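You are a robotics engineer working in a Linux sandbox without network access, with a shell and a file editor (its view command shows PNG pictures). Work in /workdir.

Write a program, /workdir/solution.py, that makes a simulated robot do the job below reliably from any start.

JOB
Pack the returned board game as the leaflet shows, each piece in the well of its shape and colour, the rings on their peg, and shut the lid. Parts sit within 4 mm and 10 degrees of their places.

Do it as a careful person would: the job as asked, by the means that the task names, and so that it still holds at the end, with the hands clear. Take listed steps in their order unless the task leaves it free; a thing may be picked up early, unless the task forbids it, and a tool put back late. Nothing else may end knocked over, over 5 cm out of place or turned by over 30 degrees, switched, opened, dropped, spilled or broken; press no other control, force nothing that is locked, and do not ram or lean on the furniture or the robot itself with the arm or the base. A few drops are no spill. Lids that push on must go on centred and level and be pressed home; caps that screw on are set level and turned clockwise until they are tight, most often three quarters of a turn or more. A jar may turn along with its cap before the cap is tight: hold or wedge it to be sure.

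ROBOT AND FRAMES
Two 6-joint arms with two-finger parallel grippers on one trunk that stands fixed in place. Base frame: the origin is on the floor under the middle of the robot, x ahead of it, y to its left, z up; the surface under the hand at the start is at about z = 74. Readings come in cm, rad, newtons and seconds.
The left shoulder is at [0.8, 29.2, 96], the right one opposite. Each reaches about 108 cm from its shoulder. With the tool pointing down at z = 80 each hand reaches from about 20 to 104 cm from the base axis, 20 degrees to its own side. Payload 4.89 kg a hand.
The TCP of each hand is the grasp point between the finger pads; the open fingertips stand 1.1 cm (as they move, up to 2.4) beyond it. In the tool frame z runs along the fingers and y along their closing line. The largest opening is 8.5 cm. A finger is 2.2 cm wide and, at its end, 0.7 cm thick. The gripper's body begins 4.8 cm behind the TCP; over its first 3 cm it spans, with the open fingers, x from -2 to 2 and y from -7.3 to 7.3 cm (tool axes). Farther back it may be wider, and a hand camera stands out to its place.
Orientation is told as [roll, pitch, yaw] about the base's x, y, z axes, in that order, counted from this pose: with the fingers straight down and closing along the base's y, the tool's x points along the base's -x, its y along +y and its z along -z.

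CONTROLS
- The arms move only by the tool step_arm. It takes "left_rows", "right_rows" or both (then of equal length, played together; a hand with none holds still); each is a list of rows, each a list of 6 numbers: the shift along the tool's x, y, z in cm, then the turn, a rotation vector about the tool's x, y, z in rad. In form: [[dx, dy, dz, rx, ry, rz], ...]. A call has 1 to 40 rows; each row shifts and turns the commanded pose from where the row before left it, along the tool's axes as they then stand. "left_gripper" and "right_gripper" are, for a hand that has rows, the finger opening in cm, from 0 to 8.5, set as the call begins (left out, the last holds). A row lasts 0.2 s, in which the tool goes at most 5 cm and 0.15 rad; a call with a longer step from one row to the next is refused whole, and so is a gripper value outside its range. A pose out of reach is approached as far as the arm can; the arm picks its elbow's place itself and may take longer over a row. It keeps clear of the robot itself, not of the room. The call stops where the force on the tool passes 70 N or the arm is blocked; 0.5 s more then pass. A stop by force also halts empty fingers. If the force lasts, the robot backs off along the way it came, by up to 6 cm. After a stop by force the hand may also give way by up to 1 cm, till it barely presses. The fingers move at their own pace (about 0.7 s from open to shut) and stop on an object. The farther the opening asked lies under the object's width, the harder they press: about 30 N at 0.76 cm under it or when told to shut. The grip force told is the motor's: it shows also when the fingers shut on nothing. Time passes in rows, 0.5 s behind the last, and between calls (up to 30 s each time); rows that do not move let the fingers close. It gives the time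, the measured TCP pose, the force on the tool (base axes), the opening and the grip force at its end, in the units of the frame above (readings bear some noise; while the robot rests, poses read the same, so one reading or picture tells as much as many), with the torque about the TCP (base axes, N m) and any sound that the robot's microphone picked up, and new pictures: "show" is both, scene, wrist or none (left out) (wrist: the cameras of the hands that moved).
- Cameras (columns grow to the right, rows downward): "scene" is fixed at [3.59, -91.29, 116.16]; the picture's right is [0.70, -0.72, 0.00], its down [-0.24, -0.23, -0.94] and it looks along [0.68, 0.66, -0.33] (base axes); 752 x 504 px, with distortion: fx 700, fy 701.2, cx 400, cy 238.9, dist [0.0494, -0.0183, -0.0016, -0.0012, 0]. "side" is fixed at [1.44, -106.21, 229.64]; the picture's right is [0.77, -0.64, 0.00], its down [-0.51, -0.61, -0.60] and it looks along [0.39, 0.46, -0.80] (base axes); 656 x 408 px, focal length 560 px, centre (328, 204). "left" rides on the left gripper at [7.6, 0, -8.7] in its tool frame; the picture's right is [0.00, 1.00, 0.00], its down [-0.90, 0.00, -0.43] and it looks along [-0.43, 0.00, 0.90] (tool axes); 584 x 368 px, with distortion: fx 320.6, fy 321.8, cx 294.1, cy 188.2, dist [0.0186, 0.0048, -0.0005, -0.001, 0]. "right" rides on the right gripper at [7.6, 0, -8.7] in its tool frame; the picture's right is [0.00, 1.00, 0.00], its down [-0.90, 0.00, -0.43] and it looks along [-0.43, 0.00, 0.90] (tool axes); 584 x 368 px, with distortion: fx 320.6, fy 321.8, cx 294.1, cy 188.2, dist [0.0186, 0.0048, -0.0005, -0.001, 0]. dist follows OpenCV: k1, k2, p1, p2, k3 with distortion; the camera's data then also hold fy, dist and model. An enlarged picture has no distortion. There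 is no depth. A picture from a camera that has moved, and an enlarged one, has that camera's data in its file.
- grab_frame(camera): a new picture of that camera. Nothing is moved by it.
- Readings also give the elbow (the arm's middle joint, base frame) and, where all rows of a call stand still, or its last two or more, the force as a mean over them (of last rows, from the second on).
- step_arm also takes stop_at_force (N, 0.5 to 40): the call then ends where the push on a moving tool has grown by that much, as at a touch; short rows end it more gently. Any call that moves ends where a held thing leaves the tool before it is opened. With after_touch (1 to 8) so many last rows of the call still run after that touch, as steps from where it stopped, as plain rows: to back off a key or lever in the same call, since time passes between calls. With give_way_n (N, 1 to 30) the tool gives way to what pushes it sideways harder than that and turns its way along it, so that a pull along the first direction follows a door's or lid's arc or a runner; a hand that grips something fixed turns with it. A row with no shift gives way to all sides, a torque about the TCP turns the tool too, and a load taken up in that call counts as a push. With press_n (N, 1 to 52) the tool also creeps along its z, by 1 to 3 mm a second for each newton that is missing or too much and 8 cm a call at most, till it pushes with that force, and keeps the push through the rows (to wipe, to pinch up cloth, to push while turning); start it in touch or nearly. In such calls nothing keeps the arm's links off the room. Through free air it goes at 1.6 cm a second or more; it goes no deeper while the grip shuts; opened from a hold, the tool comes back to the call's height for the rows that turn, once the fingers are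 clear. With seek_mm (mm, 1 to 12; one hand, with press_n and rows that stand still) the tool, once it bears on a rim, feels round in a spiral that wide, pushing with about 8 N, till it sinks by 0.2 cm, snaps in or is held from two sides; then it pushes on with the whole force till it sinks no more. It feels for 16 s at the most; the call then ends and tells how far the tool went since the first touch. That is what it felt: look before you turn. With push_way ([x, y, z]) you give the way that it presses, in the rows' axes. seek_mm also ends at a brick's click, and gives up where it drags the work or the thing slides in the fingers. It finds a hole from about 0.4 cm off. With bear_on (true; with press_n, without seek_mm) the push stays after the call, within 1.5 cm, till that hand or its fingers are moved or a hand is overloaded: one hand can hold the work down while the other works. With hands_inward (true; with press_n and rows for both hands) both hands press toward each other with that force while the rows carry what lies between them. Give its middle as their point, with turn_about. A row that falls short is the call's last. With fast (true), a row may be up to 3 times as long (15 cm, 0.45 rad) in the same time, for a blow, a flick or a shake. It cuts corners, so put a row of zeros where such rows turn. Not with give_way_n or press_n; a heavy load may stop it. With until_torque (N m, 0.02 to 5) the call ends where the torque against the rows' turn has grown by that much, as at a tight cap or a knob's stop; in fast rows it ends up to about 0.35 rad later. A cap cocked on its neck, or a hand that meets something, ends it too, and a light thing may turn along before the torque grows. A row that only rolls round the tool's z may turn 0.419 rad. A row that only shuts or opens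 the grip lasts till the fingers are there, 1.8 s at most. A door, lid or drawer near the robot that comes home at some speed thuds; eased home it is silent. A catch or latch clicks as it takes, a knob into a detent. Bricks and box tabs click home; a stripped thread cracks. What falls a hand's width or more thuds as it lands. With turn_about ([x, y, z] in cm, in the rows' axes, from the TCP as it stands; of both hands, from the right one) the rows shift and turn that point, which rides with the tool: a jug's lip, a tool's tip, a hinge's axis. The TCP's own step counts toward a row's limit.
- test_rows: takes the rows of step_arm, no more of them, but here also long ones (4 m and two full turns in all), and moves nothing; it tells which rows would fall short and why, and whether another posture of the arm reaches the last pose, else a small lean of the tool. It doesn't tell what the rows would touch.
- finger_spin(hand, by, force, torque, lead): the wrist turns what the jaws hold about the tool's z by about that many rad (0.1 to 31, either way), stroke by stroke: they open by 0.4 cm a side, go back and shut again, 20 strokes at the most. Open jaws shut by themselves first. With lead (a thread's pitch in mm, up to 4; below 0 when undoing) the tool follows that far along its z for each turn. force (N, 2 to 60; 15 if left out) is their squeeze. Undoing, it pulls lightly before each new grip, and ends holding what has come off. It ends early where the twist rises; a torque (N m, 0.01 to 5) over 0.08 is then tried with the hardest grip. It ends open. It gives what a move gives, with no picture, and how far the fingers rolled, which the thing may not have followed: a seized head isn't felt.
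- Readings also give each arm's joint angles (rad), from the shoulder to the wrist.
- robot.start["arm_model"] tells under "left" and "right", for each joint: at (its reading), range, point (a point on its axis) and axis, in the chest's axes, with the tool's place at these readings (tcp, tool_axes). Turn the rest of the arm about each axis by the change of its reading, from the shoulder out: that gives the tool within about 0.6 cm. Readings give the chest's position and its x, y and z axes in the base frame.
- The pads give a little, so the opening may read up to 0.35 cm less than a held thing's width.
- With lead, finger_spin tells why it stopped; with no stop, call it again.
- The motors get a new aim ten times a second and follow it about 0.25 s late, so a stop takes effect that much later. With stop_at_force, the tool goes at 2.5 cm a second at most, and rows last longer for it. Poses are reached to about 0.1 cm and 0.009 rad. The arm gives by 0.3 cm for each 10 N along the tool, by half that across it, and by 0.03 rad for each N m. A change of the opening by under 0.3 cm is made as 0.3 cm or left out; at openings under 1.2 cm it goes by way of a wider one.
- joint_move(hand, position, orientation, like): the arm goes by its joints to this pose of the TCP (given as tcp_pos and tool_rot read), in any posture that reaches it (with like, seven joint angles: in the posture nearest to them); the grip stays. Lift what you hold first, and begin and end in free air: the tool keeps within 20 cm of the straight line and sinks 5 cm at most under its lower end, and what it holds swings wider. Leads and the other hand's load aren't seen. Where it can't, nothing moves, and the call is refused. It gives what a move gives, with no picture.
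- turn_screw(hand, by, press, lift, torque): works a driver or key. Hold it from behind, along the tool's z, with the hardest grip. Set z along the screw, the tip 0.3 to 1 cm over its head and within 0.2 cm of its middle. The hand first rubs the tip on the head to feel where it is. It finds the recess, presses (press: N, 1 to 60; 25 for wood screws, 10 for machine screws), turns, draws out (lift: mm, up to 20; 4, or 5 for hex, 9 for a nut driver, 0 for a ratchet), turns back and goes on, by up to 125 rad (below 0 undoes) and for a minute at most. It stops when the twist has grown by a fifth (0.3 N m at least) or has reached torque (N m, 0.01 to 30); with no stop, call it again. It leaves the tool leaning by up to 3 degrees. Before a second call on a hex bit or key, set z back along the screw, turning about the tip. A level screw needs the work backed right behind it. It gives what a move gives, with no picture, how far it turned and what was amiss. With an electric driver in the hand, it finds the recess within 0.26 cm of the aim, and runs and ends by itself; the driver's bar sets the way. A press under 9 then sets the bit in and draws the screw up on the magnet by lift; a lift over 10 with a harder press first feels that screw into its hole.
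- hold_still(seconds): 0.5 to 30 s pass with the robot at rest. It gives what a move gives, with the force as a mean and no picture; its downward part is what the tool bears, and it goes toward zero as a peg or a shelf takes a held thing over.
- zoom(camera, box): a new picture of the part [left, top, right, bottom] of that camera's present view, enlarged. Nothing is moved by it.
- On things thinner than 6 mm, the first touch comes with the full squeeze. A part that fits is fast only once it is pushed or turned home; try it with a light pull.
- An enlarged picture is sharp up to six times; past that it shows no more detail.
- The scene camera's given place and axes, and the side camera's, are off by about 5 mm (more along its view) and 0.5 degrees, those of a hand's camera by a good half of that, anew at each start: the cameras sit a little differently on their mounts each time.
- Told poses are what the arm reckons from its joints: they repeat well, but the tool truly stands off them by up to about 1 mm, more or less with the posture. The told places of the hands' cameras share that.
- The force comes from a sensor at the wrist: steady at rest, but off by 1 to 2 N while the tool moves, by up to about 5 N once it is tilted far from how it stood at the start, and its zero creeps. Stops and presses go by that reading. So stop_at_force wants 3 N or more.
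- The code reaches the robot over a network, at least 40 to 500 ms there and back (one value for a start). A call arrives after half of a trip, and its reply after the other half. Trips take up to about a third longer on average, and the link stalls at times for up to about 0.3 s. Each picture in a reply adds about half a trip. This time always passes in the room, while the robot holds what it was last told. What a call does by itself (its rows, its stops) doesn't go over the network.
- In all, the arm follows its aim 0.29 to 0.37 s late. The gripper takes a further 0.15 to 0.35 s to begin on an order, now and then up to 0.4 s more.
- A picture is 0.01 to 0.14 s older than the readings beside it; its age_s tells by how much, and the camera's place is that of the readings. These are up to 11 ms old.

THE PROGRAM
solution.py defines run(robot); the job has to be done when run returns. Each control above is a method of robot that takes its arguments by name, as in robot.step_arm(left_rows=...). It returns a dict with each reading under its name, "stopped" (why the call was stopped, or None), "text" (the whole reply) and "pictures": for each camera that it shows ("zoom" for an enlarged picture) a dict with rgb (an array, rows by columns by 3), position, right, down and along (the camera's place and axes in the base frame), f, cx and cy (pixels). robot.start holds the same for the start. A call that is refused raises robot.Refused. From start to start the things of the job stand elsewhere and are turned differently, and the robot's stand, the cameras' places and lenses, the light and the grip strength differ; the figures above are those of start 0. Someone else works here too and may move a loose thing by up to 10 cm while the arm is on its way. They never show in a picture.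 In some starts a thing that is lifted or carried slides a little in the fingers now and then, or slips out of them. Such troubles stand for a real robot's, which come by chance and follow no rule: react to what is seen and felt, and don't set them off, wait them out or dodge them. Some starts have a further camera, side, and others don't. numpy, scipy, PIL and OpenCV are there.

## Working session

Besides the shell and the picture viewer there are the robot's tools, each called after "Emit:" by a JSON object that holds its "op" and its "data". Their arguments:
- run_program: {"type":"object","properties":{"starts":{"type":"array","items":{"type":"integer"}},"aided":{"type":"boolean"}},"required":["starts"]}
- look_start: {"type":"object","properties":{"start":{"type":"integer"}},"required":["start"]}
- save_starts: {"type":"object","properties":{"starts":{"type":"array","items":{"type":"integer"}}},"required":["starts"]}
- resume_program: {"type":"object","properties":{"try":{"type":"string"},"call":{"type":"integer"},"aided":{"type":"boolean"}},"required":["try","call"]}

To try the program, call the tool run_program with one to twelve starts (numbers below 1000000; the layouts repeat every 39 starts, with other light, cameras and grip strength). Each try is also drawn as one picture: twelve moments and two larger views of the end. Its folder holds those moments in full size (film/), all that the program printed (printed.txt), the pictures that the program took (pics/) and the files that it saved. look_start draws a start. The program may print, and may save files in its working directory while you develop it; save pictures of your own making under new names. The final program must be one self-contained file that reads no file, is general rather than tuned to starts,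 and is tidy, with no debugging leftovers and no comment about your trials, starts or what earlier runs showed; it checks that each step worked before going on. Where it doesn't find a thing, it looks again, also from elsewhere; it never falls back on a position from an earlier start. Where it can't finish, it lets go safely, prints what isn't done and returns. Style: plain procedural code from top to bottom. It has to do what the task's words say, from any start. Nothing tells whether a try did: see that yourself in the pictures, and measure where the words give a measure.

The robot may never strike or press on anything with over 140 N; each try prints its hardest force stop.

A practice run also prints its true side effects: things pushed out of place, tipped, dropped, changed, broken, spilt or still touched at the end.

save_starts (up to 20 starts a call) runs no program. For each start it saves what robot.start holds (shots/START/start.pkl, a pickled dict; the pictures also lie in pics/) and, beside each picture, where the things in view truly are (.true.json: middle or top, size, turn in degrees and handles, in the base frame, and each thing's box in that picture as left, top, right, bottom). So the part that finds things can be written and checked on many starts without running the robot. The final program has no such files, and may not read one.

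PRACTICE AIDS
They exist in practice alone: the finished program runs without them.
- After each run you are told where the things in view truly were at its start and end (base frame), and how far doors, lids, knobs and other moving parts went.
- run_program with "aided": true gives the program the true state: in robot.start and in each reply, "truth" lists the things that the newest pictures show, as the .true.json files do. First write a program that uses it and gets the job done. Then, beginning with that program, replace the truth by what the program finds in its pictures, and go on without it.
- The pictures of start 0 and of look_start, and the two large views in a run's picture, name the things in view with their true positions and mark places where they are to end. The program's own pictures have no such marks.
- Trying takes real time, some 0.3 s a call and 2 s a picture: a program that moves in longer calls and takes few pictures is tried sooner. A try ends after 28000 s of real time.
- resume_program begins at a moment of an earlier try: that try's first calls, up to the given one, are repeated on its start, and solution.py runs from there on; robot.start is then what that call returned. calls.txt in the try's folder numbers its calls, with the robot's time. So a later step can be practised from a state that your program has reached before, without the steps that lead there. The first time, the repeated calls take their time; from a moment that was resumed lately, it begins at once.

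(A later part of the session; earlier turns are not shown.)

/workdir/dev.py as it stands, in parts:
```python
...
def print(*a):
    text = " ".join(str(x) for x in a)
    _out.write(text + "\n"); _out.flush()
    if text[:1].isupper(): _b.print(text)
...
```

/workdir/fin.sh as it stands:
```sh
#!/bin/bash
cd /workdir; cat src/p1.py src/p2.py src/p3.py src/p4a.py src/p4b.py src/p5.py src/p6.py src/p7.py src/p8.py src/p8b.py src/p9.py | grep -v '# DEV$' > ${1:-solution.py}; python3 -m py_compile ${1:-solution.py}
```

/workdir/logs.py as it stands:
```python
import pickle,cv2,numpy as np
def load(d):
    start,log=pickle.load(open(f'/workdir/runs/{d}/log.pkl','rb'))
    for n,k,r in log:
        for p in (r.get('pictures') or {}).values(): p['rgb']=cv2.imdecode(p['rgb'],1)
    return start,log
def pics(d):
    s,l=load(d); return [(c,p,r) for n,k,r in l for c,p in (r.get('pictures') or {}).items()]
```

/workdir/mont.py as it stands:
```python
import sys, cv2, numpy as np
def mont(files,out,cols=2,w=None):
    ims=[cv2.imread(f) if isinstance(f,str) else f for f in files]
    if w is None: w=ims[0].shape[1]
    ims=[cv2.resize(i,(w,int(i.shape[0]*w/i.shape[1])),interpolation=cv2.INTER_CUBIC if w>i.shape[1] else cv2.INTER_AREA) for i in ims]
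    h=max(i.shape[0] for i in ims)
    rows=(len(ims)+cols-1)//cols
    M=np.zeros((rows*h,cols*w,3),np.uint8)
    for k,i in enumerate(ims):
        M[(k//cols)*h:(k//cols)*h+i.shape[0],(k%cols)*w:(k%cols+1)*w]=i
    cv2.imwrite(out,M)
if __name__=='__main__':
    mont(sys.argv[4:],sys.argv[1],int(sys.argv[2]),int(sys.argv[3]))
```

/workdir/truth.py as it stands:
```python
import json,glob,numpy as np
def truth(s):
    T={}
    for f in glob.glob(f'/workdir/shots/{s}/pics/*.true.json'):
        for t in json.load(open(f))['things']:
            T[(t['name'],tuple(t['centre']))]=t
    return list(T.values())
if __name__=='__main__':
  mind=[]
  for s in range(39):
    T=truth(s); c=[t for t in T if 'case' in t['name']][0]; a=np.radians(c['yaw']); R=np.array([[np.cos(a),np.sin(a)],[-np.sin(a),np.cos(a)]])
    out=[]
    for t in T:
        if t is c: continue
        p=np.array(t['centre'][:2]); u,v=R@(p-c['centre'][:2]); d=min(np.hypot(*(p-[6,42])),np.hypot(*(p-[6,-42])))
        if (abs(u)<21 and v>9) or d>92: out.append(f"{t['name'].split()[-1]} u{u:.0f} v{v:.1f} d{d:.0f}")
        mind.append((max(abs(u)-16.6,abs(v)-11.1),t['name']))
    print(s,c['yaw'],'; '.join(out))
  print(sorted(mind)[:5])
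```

Emit:
{"op": "run_program", "data": {"starts": [96,97,98,99,100,101,102,103,104,105,106,107]}}

```text
start 96: the program ran to its end; ended at 1522 s after 490 calls; force stops 0; side effects: none; picture: runs/037_start96/film.png
truly, at the start (base frame, cm): wooden game case middle [74.6, -6.0, 76.2], turned -83.0 degrees; purple card pack middle [86.4, 35.8, 76.1], turned 123.0 degrees; teal card pack middle [91.9, -46.5, 76.1], turned -166.0 degrees; white die middle [79.4, 38.5, 74.9], turned 70.0 degrees; white die middle [98.2, 13.2, 74.9], turned -47.0 degrees; red boat middle [83.4, 19.5, 75.3], turned 78.0 degrees; blue boat middle [71.1, -29.9, 75.3], turned -29.0 degrees; green boat middle [64.4, 17.8, 75.3], turned -88.0 degrees; yellow boat middle [74.0, -39.1, 75.3], turned 125.0 degrees; island tile middle [67.8, 31.4, 74.9], turned 81.0 degrees; island tile middle [62.4, -45.7, 74.9], turned 145.0 degrees; island tile middle [65.7, 41.9, 74.9], turned -94.0 degrees; life ring middle [76.7, 31.9, 74.5], turned 10.0 degrees; life ring middle [89.3, 22.0, 74.5], turned -159.0 degrees; life ring middle [70.8, -54.5, 74.5], turned -17.0 degrees; sand timer middle [80.1, -30.0, 76.2], turned -124.0 degrees
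truly, at the end (base frame, cm): wooden game case middle [74.6, -6.0, 76.2], turned -83.0 degrees; purple card pack middle [66.2, 4.0, 76.7], turned 97.0 degrees; teal card pack middle [67.2, -4.7, 76.7], turned -84.0 degrees; white die middle [68.1, -12.6, 75.5], turned 96.0 degrees; white die middle [68.8, -18.3, 75.5], turned -83.0 degrees; red boat middle [71.1, 5.1, 75.9], turned -83.0 degrees; blue boat middle [72.0, -2.5, 75.9], turned -84.0 degrees; green boat middle [72.8, -10.1, 75.9], turned -84.0 degrees; yellow boat middle [73.7, -17.7, 75.9], turned -83.0 degrees; island tile middle [75.9, 6.0, 75.5], turned 96.0 degrees; island tile middle [77.5, -7.1, 75.5], turned 97.0 degrees; island tile middle [76.8, -0.5, 75.5], turned -83.0 degrees; life ring middle [79.8, -17.0, 77.1], turned 0.0 degrees; life ring middle [79.9, -17.1, 76.1], turned -170.0 degrees; life ring middle [79.9, -17.1, 75.1], turned -9.0 degrees; sand timer middle [78.0, -12.0, 76.8], turned -143.0 degrees

start 97: the program ran to its end; ended at 1051 s after 430 calls; force stops 0; side effects: none; picture: runs/037_start97/film.png
truly, at the start (base frame, cm): wooden game case middle [73.7, 5.8, 76.2], turned -84.0 degrees; purple card pack middle [75.5, 32.2, 76.1], turned 157.0 degrees; teal card pack middle [64.2, -17.8, 76.1], turned 2.0 degrees; white die middle [56.2, 15.6, 74.9], turned 27.0 degrees; white die middle [82.6, 38.0, 74.9], turned 82.0 degrees; red boat middle [66.5, 29.0, 75.3], turned 97.0 degrees; blue boat middle [54.1, -6.3, 75.3], turned -123.0 degrees; green boat middle [57.6, 42.4, 75.3], turned 81.0 degrees; yellow boat middle [87.5, -18.2, 75.3], turned -91.0 degrees; island tile middle [59.9, 33.8, 74.9], turned 18.0 degrees; island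 tile middle [80.9, -31.7, 74.9], turned -113.0 degrees; island tile middle [87.1, 50.9, 74.9], turned -104.0 degrees; life ring middle [57.9, 48.5, 74.5], turned 178.0 degrees; life ring middle [70.2, 42.0, 74.5], turned 142.0 degrees; life ring middle [57.7, -29.0, 74.5], turned 102.0 degrees; sand timer middle [55.6, -14.2, 76.2], turned -80.0 degrees
truly, at the end (base frame, cm): wooden game case middle [73.7, 5.8, 76.2], turned -84.0 degrees; purple card pack middle [65.4, 15.8, 76.7], turned 96.0 degrees; teal card pack middle [66.3, 7.1, 76.7], turned -84.0 degrees; white die middle [67.2, -0.8, 75.5], turned 8.0 degrees; white die middle [67.7, -6.5, 75.5], turned 96.0 degrees; red boat middle [70.3, 16.9, 75.9], turned -84.0 degrees; blue boat middle [71.0, 9.3, 75.9], turned -84.0 degrees; green boat middle [71.9, 1.7, 75.9], turned -84.0 degrees; yellow boat middle [72.8, -6.0, 75.9], turned -84.0 degrees; island tile middle [75.1, 17.8, 75.5], turned 36.0 degrees; island tile middle [76.7, 4.7, 75.5], turned -144.0 degrees; island tile middle [75.9, 11.3, 75.5], turned -84.0 degrees; life ring middle [78.9, -5.3, 77.1], turned 169.0 degrees; life ring middle [79.0, -5.4, 76.1], turned 163.0 degrees; life ring middle [78.9, -5.4, 75.1], turned 111.0 degrees; sand timer middle [77.2, -0.3, 76.8], turned -84.0 degrees
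The white die slipped out of the fingers.

start 98: the program ran to its end; ended at 1155 s after 458 calls; force stops 0; side effects: none; picture: runs/037_start98/film.png
truly, at the start (base frame, cm): wooden game case middle [72.8, -4.2, 76.2], turned -82.0 degrees; purple card pack middle [77.2, 29.5, 76.1], turned -60.0 degrees; teal card pack middle [85.7, -40.5, 76.1], turned 33.0 degrees; white die middle [85.4, 34.4, 74.9], turned -168.0 degrees; white die middle [79.9, 36.8, 74.9], turned -11.0 degrees; red boat middle [87.9, 19.0, 75.3], turned 15.0 degrees; blue boat middle [64.4, -27.2, 75.3], turned -102.0 degrees; green boat middle [78.5, 49.2, 75.3], turned -132.0 degrees; yellow boat middle [63.0, -41.9, 75.3], turned 15.0 degrees; island tile middle [73.7, 20.2, 74.9], turned -24.0 degrees; island tile middle [82.2, -31.8, 74.9], turned -12.0 degrees; island tile middle [58.5, 42.8, 74.9], turned 18.0 degrees; life ring middle [63.2, 25.3, 74.5], turned -137.0 degrees; life ring middle [80.5, 20.5, 74.5], turned 39.0 degrees; life ring middle [57.1, -28.0, 74.5], turned 144.0 degrees; sand timer middle [70.1, -58.0, 76.2], turned 80.0 degrees
truly, at the end (base frame, cm): wooden game case middle [72.8, -4.2, 76.2], turned -82.0 degrees; purple card pack middle [64.0, 5.6, 76.7], turned -81.0 degrees; teal card pack middle [65.4, -3.1, 76.7], turned 99.0 degrees; white die middle [67.3, -16.6, 75.5], turned -172.0 degrees; white die middle [66.6, -10.9, 75.5], turned 8.0 degrees; red boat middle [68.9, 7.0, 75.9], turned -81.0 degrees; blue boat middle [70.1, -0.7, 75.9], turned -82.0 degrees; green boat middle [71.2, -8.4, 75.9], turned -81.0 degrees; yellow boat middle [72.3, -15.9, 75.9], turned -83.0 degrees; island tile middle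 [73.9, 7.9, 75.5], turned -22.0 degrees; island tile middle [74.8, 1.3, 75.5], turned -21.0 degrees; island tile middle [75.8, -5.2, 75.5], turned 38.0 degrees; life ring middle [78.5, -15.1, 76.1], turned -146.0 degrees; life ring middle [78.5, -15.0, 77.1], turned 17.0 degrees; life ring middle [78.4, -15.1, 75.1], turned 152.0 degrees; sand timer middle [76.5, -10.1, 76.8], turned 98.0 degrees
The purple card pack slipped out of the fingers.
The yellow boat slipped out of the fingers.

start 99: the program ran to its end; ended at 1376 s after 519 calls; force stops 0; side effects: none; picture: runs/037_start99/film.png
truly, at the start (base frame, cm): wooden game case middle [78.1, -5.6, 76.2], turned -89.0 degrees; purple card pack middle [63.3, 35.9, 76.1], turned -8.0 degrees; teal card pack middle [70.7, -30.0, 76.1], turned 64.0 degrees; white die middle [82.8, 23.3, 74.9], turned -99.0 degrees; white die middle [95.8, 43.0, 74.9], turned 166.0 degrees; red boat middle [62.2, 14.5, 75.3], turned 128.0 degrees; blue boat middle [83.4, -40.1, 75.3], turned -23.0 degrees; green boat middle [84.8, 31.0, 75.3], turned -168.0 degrees; yellow boat middle [99.8, -19.7, 75.3], turned 108.0 degrees; island tile middle [63.8, 30.4, 74.9], turned -104.0 degrees; island tile middle [59.1, -26.8, 74.9], turned -81.0 degrees; island tile middle [92.6, 34.9, 74.9], turned -8.0 degrees; life ring middle [75.3, 21.1, 74.5], turned 28.0 degrees; life ring middle [62.1, 22.9, 74.5], turned -142.0 degrees; life ring middle [63.1, -39.9, 74.5], turned -132.0 degrees; sand timer middle [70.2, -42.0, 76.2], turned -27.0 degrees
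truly, at the end (base frame, cm): wooden game case middle [78.1, -5.6, 76.2], turned -89.0 degrees; purple card pack middle [70.8, 5.3, 76.7], turned -89.0 degrees; teal card pack middle [70.9, -3.4, 76.7], turned -89.0 degrees; white die middle [71.0, -11.5, 75.5], turned -89.0 degrees; white die middle [71.0, -17.2, 75.5], turned -179.0 degrees; red boat middle [75.8, 6.0, 75.9], turned -89.0 degrees; blue boat middle [75.9, -1.7, 75.9], turned -89.0 degrees; green boat middle [76.0, -9.4, 75.9], turned -90.0 degrees; island tile middle [80.8, 6.2, 75.5], turned -89.0 degrees; island tile middle [81.0, -6.9, 75.5], turned -89.0 degrees; island tile middle [80.9, -0.3, 75.5], turned -29.0 degrees; life ring middle [82.2, -17.1, 77.1], turned 31.0 degrees; life ring middle [82.3, -17.2, 76.1], turned -141.0 degrees; life ring middle [82.3, -17.2, 75.1], turned -133.0 degrees; sand timer middle [81.0, -11.9, 76.8], turned -29.0 degrees; red beacon middle [85.5, 6.3, 76.7], turned -93.0 degrees
The teal card pack slipped out of the fingers.
The green boat slipped out of the fingers.

start 100: the program ran to its end; ended at 1248 s after 467 calls; force stops 0; side effects: none; picture: runs/037_start100/film.png
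truly, at the start (base frame, cm): wooden game case middle [77.6, -2.7, 76.2], turned -87.0 degrees; purple card pack middle [63.2, 38.8, 76.1], turned -13.0 degrees; teal card pack middle [61.3, -11.3, 76.1], turned 87.0 degrees; white die middle [91.6, 39.2, 74.9], turned -177.0 degrees; white die middle [81.5, 49.7, 74.9], turned -22.0 degrees; red boat middle [92.1, 47.9, 75.3], turned 58.0 degrees; blue boat middle [69.5, -30.7, 75.3], turned 70.0 degrees; green boat middle [94.8, 17.6, 75.3], turned -121.0 degrees; yellow boat middle [77.6, -37.0, 75.3], turned -176.0 degrees; island tile middle [64.4, 19.8, 74.9], turned -140.0 degrees; island tile middle [67.7, -46.3, 74.9], turned 24.0 degrees; island tile middle [76.1, 44.5, 74.9], turned 160.0 degrees; life ring middle [68.9, 27.3, 74.5], turned 15.0 degrees; life ring middle [82.4, 22.1, 74.5], turned -17.0 degrees; life ring middle [62.1, -29.2, 74.5], turned 144.0 degrees; sand timer middle [101.3, -22.6, 76.2], turned -179.0 degrees
truly, at the end (base frame, cm): wooden game case middle [77.6, -2.7, 76.2], turned -87.0 degrees; purple card pack middle [69.8, 7.9, 76.7], turned -86.0 degrees; teal card pack middle [70.4, -0.9, 76.7], turned 94.0 degrees; white die middle [70.8, -9.0, 75.5], turned -176.0 degrees; white die middle [71.2, -14.6, 75.5], turned 4.0 degrees; red boat middle [74.8, 8.7, 75.9], turned -87.0 degrees; blue boat middle [75.3, 1.0, 75.9], turned -87.0 degrees; green boat middle [75.7, -6.7, 75.9], turned -87.0 degrees; yellow boat middle [76.1, -14.3, 75.9], turned -87.0 degrees; island tile middle [79.7, 9.3, 75.5], turned -147.0 degrees; island tile middle [80.5, -3.9, 75.5], turned -26.0 degrees; island tile middle [80.1, 2.7, 75.5], turned 153.0 degrees; life ring middle [82.3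, -14.0, 76.1], turned 18.0 degrees; life ring middle [82.3, -14.1, 77.1], turned -42.0 degrees; life ring middle [82.4, -14.0, 75.1], turned 147.0 degrees; red beacon middle [84.5, 9.6, 76.7], turned 102.0 degrees

start 101: the program ran to its end; ended at 1492 s after 498 calls; force stops 0; side effects: none; picture: runs/037_start101/film.png
truly, at the start (base frame, cm): wooden game case middle [80.8, -0.6, 76.2], turned -86.0 degrees; purple card pack middle [65.6, 34.5, 76.1], turned 50.0 degrees; teal card pack middle [69.9, -32.0, 76.1], turned -19.0 degrees; white die middle [71.4, 54.8, 74.9], turned 180.0 degrees; white die middle [78.9, 26.4, 74.9], turned 179.0 degrees; red boat middle [85.5, 38.9, 75.3], turned 91.0 degrees; blue boat middle [75.8, -23.2, 75.3], turned -98.0 degrees; green boat middle [66.1, 21.9, 75.3], turned -120.0 degrees; yellow boat middle [96.5, -42.0, 75.3], turned 84.0 degrees; island tile middle [59.9, 14.1, 74.9], turned 139.0 degrees; island tile middle [110.1, -24.0, 74.9], turned -144.0 degrees; island tile middle [74.1, 31.9, 74.9], turned 83.0 degrees; life ring middle [59.6, 21.8, 74.5], turned 79.0 degrees; life ring middle [87.5, 28.8, 74.5], turned -42.0 degrees; life ring middle [82.7, -45.8, 74.5], turned -27.0 degrees; sand timer middle [69.6, -25.8, 76.2], turned 132.0 degrees
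truly, at the end (base frame, cm): wooden game case middle [80.8, -0.6, 76.2], turned -86.0 degrees; purple card pack middle [72.9, 9.9, 76.7], turned 93.0 degrees; teal card pack middle [73.4, 1.2, 76.7], turned -86.0 degrees; white die middle [74.3, -12.6, 75.5], turned -176.0 degrees; white die middle [74.0, -6.8, 75.5], turned -176.0 degrees; red boat middle [77.9, 10.7, 75.9], turned -86.0 degrees; blue boat middle [78.3, 3.1, 75.9], turned -87.0 degrees; green boat middle [78.8, -4.6, 75.9], turned -86.0 degrees; yellow boat middle [79.3, -12.2, 75.9], turned -86.0 degrees; island tile middle [82.8, 11.4, 75.5], turned 153.0 degrees; island tile middle [83.7, -1.8, 75.5], turned -86.0 degrees; island tile middle [83.3, 4.9, 75.5], turned 94.0 degrees; life ring middle [85.6, -11.9, 76.1], turned 81.0 degrees; life ring middle [85.6, -11.8, 77.1], turned -39.0 degrees; life ring middle [85.6, -11.8, 75.1], turned -24.0 degrees; sand timer middle [84.0, -6.7, 76.8], turned 154.0 degrees

start 102: the program ran to its end; ended at 1442 s after 506 calls; force stops 0; side effects: none; picture: runs/037_start102/film.png
truly, at the start (base frame, cm): wooden game case middle [73.0, 0.4, 76.2], turned -92.0 degrees; purple card pack middle [55.3, 42.4, 76.1], turned -61.0 degrees; teal card pack middle [54.2, -16.4, 76.1], turned 103.0 degrees; white die middle [92.7, 15.8, 74.9], turned -160.0 degrees; white die middle [80.7, 40.5, 74.9], turned -179.0 degrees; red boat middle [60.1, 23.4, 75.3], turned 83.0 degrees; blue boat middle [96.1, -12.2, 75.3], turned 32.0 degrees; green boat middle [75.8, 35.3, 75.3], turned 125.0 degrees; yellow boat middle [68.8, -42.4, 75.3], turned -146.0 degrees; island tile middle [67.6, 24.5, 74.9], turned 48.0 degrees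; island tile middle [61.5, -25.3, 74.9], turned -147.0 degrees; island tile middle [66.3, 40.7, 74.9], turned -101.0 degrees; life ring middle [74.9, 28.6, 74.5], turned 109.0 degrees; life ring middle [70.9, 54.0, 74.5], turned 33.0 degrees; life ring middle [81.4, -29.1, 74.5], turned 49.0 degrees; sand timer middle [74.4, -30.9, 76.2], turned 11.0 degrees
truly, at the end (base frame, cm): wooden game case middle [73.0, 0.5, 76.2], turned -92.0 degrees; purple card pack middle [66.3, 11.7, 76.7], turned -92.0 degrees; teal card pack middle [65.9, 3.0, 76.7], turned 88.0 degrees; white die middle [65.4, -10.8, 75.5], turned 178.0 degrees; white die middle [65.7, -5.1, 75.5], turned 178.0 degrees; red boat middle [71.3, 12.0, 75.9], turned -92.0 degrees; blue boat middle [71.0, 4.4, 75.9], turned -92.0 degrees; green boat middle [70.7, -3.3, 75.9], turned -92.0 degrees; yellow boat middle [70.4, -11.0, 75.9], turned -92.0 degrees; island tile middle [76.3, 12.1, 75.5], turned 28.0 degrees; island tile middle [75.8, -1.0, 75.5], turned -152.0 degrees; island tile middle [76.0, 5.5, 75.5], turned -92.0 degrees; life ring middle [76.6, -11.3, 76.1], turned 108.0 degrees; life ring middle [76.5, -11.3, 77.1], turned 28.0 degrees; life ring middle [76.6, -11.3, 75.1], turned 53.0 degrees; sand timer middle [75.6, -6.0, 76.8], turned 28.0 degrees
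The red boat slipped out of the fingers.

start 103: the program ran to its end; ended at 1137 s after 462 calls; force stops 0; side effects: none; picture: runs/037_start103/film.png
truly, at the start (base frame, cm): wooden game case middle [68.9, 5.7, 76.2], turned -92.0 degrees; purple card pack middle [70.2, 42.4, 76.1], turned 36.0 degrees; teal card pack middle [94.0, -17.6, 76.1], turned 76.0 degrees; white die middle [59.8, 47.4, 74.9], turned 80.0 degrees; white die middle [73.3, 56.1, 74.9], turned -13.0 degrees; red boat middle [64.6, 54.5, 75.3], turned 4.0 degrees; blue boat middle [68.1, -26.0, 75.3], turned 73.0 degrees; green boat middle [77.4, 37.4, 75.3], turned -111.0 degrees; yellow boat middle [67.0, -43.6, 75.3], turned -143.0 degrees; island tile middle [58.9, 28.6, 74.9], turned -3.0 degrees; island tile middle [58.8, -25.0, 74.9], turned -8.0 degrees; island tile middle [83.8, 43.4, 74.9], turned 117.0 degrees; life ring middle [61.3, 36.4, 74.5], turned 89.0 degrees; life ring middle [91.4, 46.1, 74.5], turned 92.0 degrees; life ring middle [70.8, -34.7, 74.5], turned -114.0 degrees; sand timer middle [81.8, -29.4, 76.2], turned 51.0 degrees
truly, at the end (base frame, cm): wooden game case middle [68.9, 5.7, 76.2], turned -92.0 degrees; purple card pack middle [62.0, 16.8, 76.7], turned 89.0 degrees; teal card pack middle [61.8, 8.1, 76.7], turned 88.0 degrees; white die middle [61.6, 0.1, 75.5], turned 89.0 degrees; white die middle [61.4, -5.6, 75.5], turned -1.0 degrees; red boat middle [67.1, 17.2, 75.9], turned -92.0 degrees; blue boat middle [66.9, 9.6, 75.9], turned -91.0 degrees; green boat middle [66.7, 1.9, 75.9], turned -91.0 degrees; yellow boat middle [66.3, -5.8, 75.9], turned -91.0 degrees; island tile middle [72.0, 17.3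, 75.5], turned -32.0 degrees; island tile middle [71.9, 10.7, 75.5], turned -31.0 degrees; island tile middle [71.7, 4.2, 75.5], turned 148.0 degrees; life ring middle [72.5, -6.0, 76.1], turned 88.0 degrees; life ring middle [72.5, -6.1, 77.1], turned 90.0 degrees; life ring middle [72.7, -6.0, 75.1], turned -115.0 degrees; sand timer middle [71.6, -0.8, 76.8], turned 29.0 degrees

start 104: the program ran to its end; ended at 1440 s after 547 calls; force stops 0; side effects: none; picture: runs/037_start104/film.png
truly, at the start (base frame, cm): wooden game case middle [79.1, -7.0, 76.2], turned -89.0 degrees; purple card pack middle [79.1, 16.5, 76.1], turned -10.0 degrees; teal card pack middle [82.2, -36.5, 76.1], turned -162.0 degrees; white die middle [63.9, 11.7, 74.9], turned 100.0 degrees; white die middle [80.3, 26.7, 74.9], turned -114.0 degrees; red boat middle [64.4, 25.9, 75.3], turned 172.0 degrees; blue boat middle [74.6, -39.8, 75.3], turned -120.0 degrees; green boat middle [93.4, 29.9, 75.3], turned 132.0 degrees; yellow boat middle [81.2, -45.1, 75.3], turned -154.0 degrees; island tile middle [87.6, 17.1, 74.9], turned -30.0 degrees; island tile middle [90.2, -37.6, 74.9], turned 93.0 degrees; island tile middle [66.8, 37.6, 74.9], turned 135.0 degrees; life ring middle [86.1, 28.8, 74.5], turned -165.0 degrees; life ring middle [67.4, 17.9, 74.5], turned 4.0 degrees; life ring middle [66.6, -40.8, 74.5], turned 80.0 degrees; sand timer middle [70.2, -48.3, 76.2], turned 59.0 degrees
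truly, at the end (base frame, cm): wooden game case middle [79.1, -7.0, 76.2], turned -89.0 degrees; purple card pack middle [71.7, 3.8, 76.7], turned -89.0 degrees; teal card pack middle [71.8, -5.1, 76.7], turned 91.0 degrees; white die middle [72.0, -13.0, 75.5], turned 91.0 degrees; white die middle [72.0, -18.6, 75.5], turned -88.0 degrees; red boat middle [76.8, 4.4, 75.9], turned -89.0 degrees; blue boat middle [76.8, -3.2, 75.9], turned -89.0 degrees; green boat middle [77.0, -11.0, 75.9], turned -89.0 degrees; yellow boat middle [77.1, -18.6, 75.9], turned -89.0 degrees; island tile middle [81.7, 4.8, 75.5], turned -29.0 degrees; island tile middle [81.9, -8.4, 75.5], turned 91.0 degrees; island tile middle [81.9, -1.8, 75.5], turned 151.0 degrees; life ring middle [83.3, -18.6, 77.1], turned -164.0 degrees; life ring middle [83.3, -18.5, 76.1], turned 5.0 degrees; life ring middle [83.3, -18.6, 75.1], turned 76.0 degrees; sand timer middle [82.0, -13.4, 76.8], turned 31.0 degrees
The white die slipped out of the fingers.
The teal card pack slipped out of the fingers.
The orange ring slipped out of the fingers.

start 105: the program ran to its end; ended at 1316 s after 494 calls; force stops 0; side effects: none; picture: runs/037_start105/film.png
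truly, at the start (base frame, cm): wooden game case middle [84.0, 1.1, 76.2], turned -93.0 degrees; purple card pack middle [74.7, 50.4, 76.1], turned 125.0 degrees; teal card pack middle [96.6, -24.3, 76.1], turned 87.0 degrees; white die middle [68.8, 2.2, 74.9], turned 85.0 degrees; white die middle [71.9, 42.6, 74.9], turned 129.0 degrees; red boat middle [79.9, 27.9, 75.3], turned -81.0 degrees; blue boat middle [67.7, -43.4, 75.3], turned 94.0 degrees; green boat middle [85.9, 28.4, 75.3], turned 22.0 degrees; yellow boat middle [69.4, -28.0, 75.3], turned 63.0 degrees; island tile middle [67.2, 13.9, 74.9], turned -38.0 degrees; island tile middle [77.6, -35.6, 74.9], turned -173.0 degrees; island tile middle [89.6, 48.9, 74.9], turned -75.0 degrees; life ring middle [87.5, 37.3, 74.5], turned -83.0 degrees; life ring middle [97.9, 39.0, 74.5], turned -116.0 degrees; life ring middle [101.6, -34.2, 74.5], turned -172.0 degrees; sand timer middle [79.0, -25.1, 76.2], turned 150.0 degrees
truly, at the end (base frame, cm): wooden game case middle [84.0, 1.1, 76.2], turned -93.0 degrees; purple card pack middle [77.3, 12.4, 76.7], turned 88.0 degrees; teal card pack middle [76.9, 3.6, 76.7], turned 87.0 degrees; white die middle [76.6, -4.3, 75.5], turned 87.0 degrees; white die middle [76.4, -10.1, 75.5], turned 87.0 degrees; blue boat middle [82.0, 5.1, 75.9], turned -93.0 degrees; green boat middle [81.6, -2.7, 75.9], turned -92.0 degrees; yellow boat middle [81.3, -10.4, 75.9], turned -93.0 degrees; island tile middle [86.8, -0.5, 75.5], turned -33.0 degrees; island tile middle [87.0, 6.2, 75.5], turned -152.0 degrees; island tile middle [87.3, 12.8, 75.5], turned -92.0 degrees; life ring middle [87.5, -10.6, 76.1], turned -70.0 degrees; life ring middle [87.5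, -10.7, 77.1], turned -110.0 degrees; life ring middle [87.5, -10.7, 75.1], turned -161.0 degrees; sand timer middle [86.5, -5.4, 76.8], turned 147.0 degrees; red beacon middle [92.0, 12.6, 76.7], turned -75.0 degrees
The teal card pack slipped out of the fingers.
The green boat slipped out of the fingers.

start 106: the program ran to its end; ended at 1527 s after 574 calls; force stops 0; side effects: none; picture: runs/037_start106/film.png
truly, at the start (base frame, cm): wooden game case middle [73.9, 2.2, 76.2], turned -91.0 degrees; purple card pack middle [85.8, 36.0, 76.1], turned 166.0 degrees; teal card pack middle [58.1, -35.5, 76.1], turned 25.0 degrees; white die middle [62.5, 50.3, 74.9], turned 145.0 degrees; white die middle [75.0, 49.3, 74.9], turned -74.0 degrees; red boat middle [56.4, 35.7, 75.3], turned -114.0 degrees; blue boat middle [93.4, -35.4, 75.3], turned -59.0 degrees; green boat middle [57.0, 46.0, 75.3], turned -112.0 degrees; yellow boat middle [83.8, -49.6, 75.3], turned -114.0 degrees; island tile middle [75.2, 41.5, 74.9], turned -162.0 degrees; island tile middle [57.3, -5.0, 74.9], turned 148.0 degrees; island tile middle [71.8, 26.8, 74.9], turned -97.0 degrees; life ring middle [86.0, 49.6, 74.5], turned 21.0 degrees; life ring middle [79.7, 30.2, 74.5], turned 51.0 degrees; life ring middle [101.1, -18.1, 74.5], turned -89.0 degrees; sand timer middle [70.6, -31.3, 76.2], turned 129.0 degrees
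truly, at the end (base frame, cm): wooden game case middle [73.9, 2.2, 76.2], turned -91.0 degrees; purple card pack middle [67.0, 13.4, 76.7], turned 89.0 degrees; teal card pack middle [66.7, 4.6, 76.7], turned 89.0 degrees; white die middle [66.7, -3.5, 75.5], turned 178.0 degrees; white die middle [66.4, -9.2, 75.5], turned -91.0 degrees; red boat middle [71.9, 13.8, 75.9], turned -91.0 degrees; blue boat middle [71.8, 6.1, 75.9], turned -92.0 degrees; green boat middle [71.6, -1.7, 75.9], turned -92.0 degrees; yellow boat middle [71.4, -9.3, 75.9], turned -91.0 degrees; island tile middle [76.6, 0.8, 75.5], turned -152.0 degrees; island tile middle [76.8, 7.3, 75.5], turned 149.0 degrees; island tile middle [77.1, 13.9, 75.5], turned -92.0 degrees; life ring middle [77.6, -9.5, 76.1], turned 20.0 degrees; life ring middle [77.7, -9.5, 75.1], turned 65.0 degrees; life ring middle [77.6, -9.6, 77.1], turned 127.0 degrees; sand timer middle [76.5, -4.3, 76.8], turned 148.0 degrees
The white die slipped out of the fingers.
The purple card pack slipped out of the fingers.
The teal card pack slipped out of the fingers.
The blue boat slipped out of the fingers.

start 107: the program ran to its end; ended at 1176 s after 441 calls; force stops 0; side effects: none; picture: runs/037_start107/film.png
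truly, at the start (base frame, cm): wooden game case middle [75.7, 5.5, 76.2], turned -103.0 degrees; purple card pack middle [80.2, 61.1, 76.1], turned 0.0 degrees; teal card pack middle [88.6, -37.7, 76.1], turned -136.0 degrees; white die middle [78.8, 54.0, 74.9], turned -95.0 degrees; white die middle [83.2, 36.5, 74.9], turned 17.0 degrees; red boat middle [88.7, 42.3, 75.3], turned 87.0 degrees; blue boat middle [77.4, -32.1, 75.3], turned 0.0 degrees; green boat middle [84.9, 29.5, 75.3], turned -142.0 degrees; yellow boat middle [77.9, -40.9, 75.3], turned 87.0 degrees; island tile middle [81.9, 47.5, 74.9], turned 163.0 degrees; island tile middle [54.1, -4.6, 74.9], turned -164.0 degrees; island tile middle [74.5, 34.7, 74.9], turned -59.0 degrees; life ring middle [53.1, 20.3, 74.5], turned -165.0 degrees; life ring middle [56.3, 50.1, 74.5], turned -35.0 degrees; life ring middle [57.2, -27.8, 74.5], turned 67.0 degrees; sand timer middle [78.0, -19.0, 76.2], turned 106.0 degrees
truly, at the end (base frame, cm): wooden game case middle [75.7, 5.5, 76.2], turned -103.0 degrees; purple card pack middle [71.1, 17.8, 76.7], turned 78.0 degrees; teal card pack middle [69.2, 9.2, 76.7], turned -102.0 degrees; white die middle [67.4, 1.5, 75.5], turned -103.0 degrees; white die middle [66.3, -4.2, 75.5], turned -13.0 degrees; red boat middle [76.1, 17.2, 75.9], turned -103.0 degrees; blue boat middle [74.3, 9.7, 75.9], turned -103.0 degrees; green boat middle [72.7, 2.2, 75.9], turned -102.0 degrees; yellow boat middle [71.0, -5.2, 75.9], turned -103.0 degrees; island tile middle [78.1, 3.5, 75.5], turned 137.0 degrees; island tile middle [79.6, 10.0, 75.5], turned -163.0 degrees; island tile middle [81.1, 16.4, 75.5], turned -43.0 degrees; life ring middle [77.1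, -6.7, 76.1], turned -162.0 degrees; life ring middle [77.1, -6.6, 77.1], turned -19.0 degrees; life ring middle [77.2, -6.7, 75.1], turned 62.0 degrees; sand timer middle [77.0, -1.3, 76.8], turned 78.0 degrees
```

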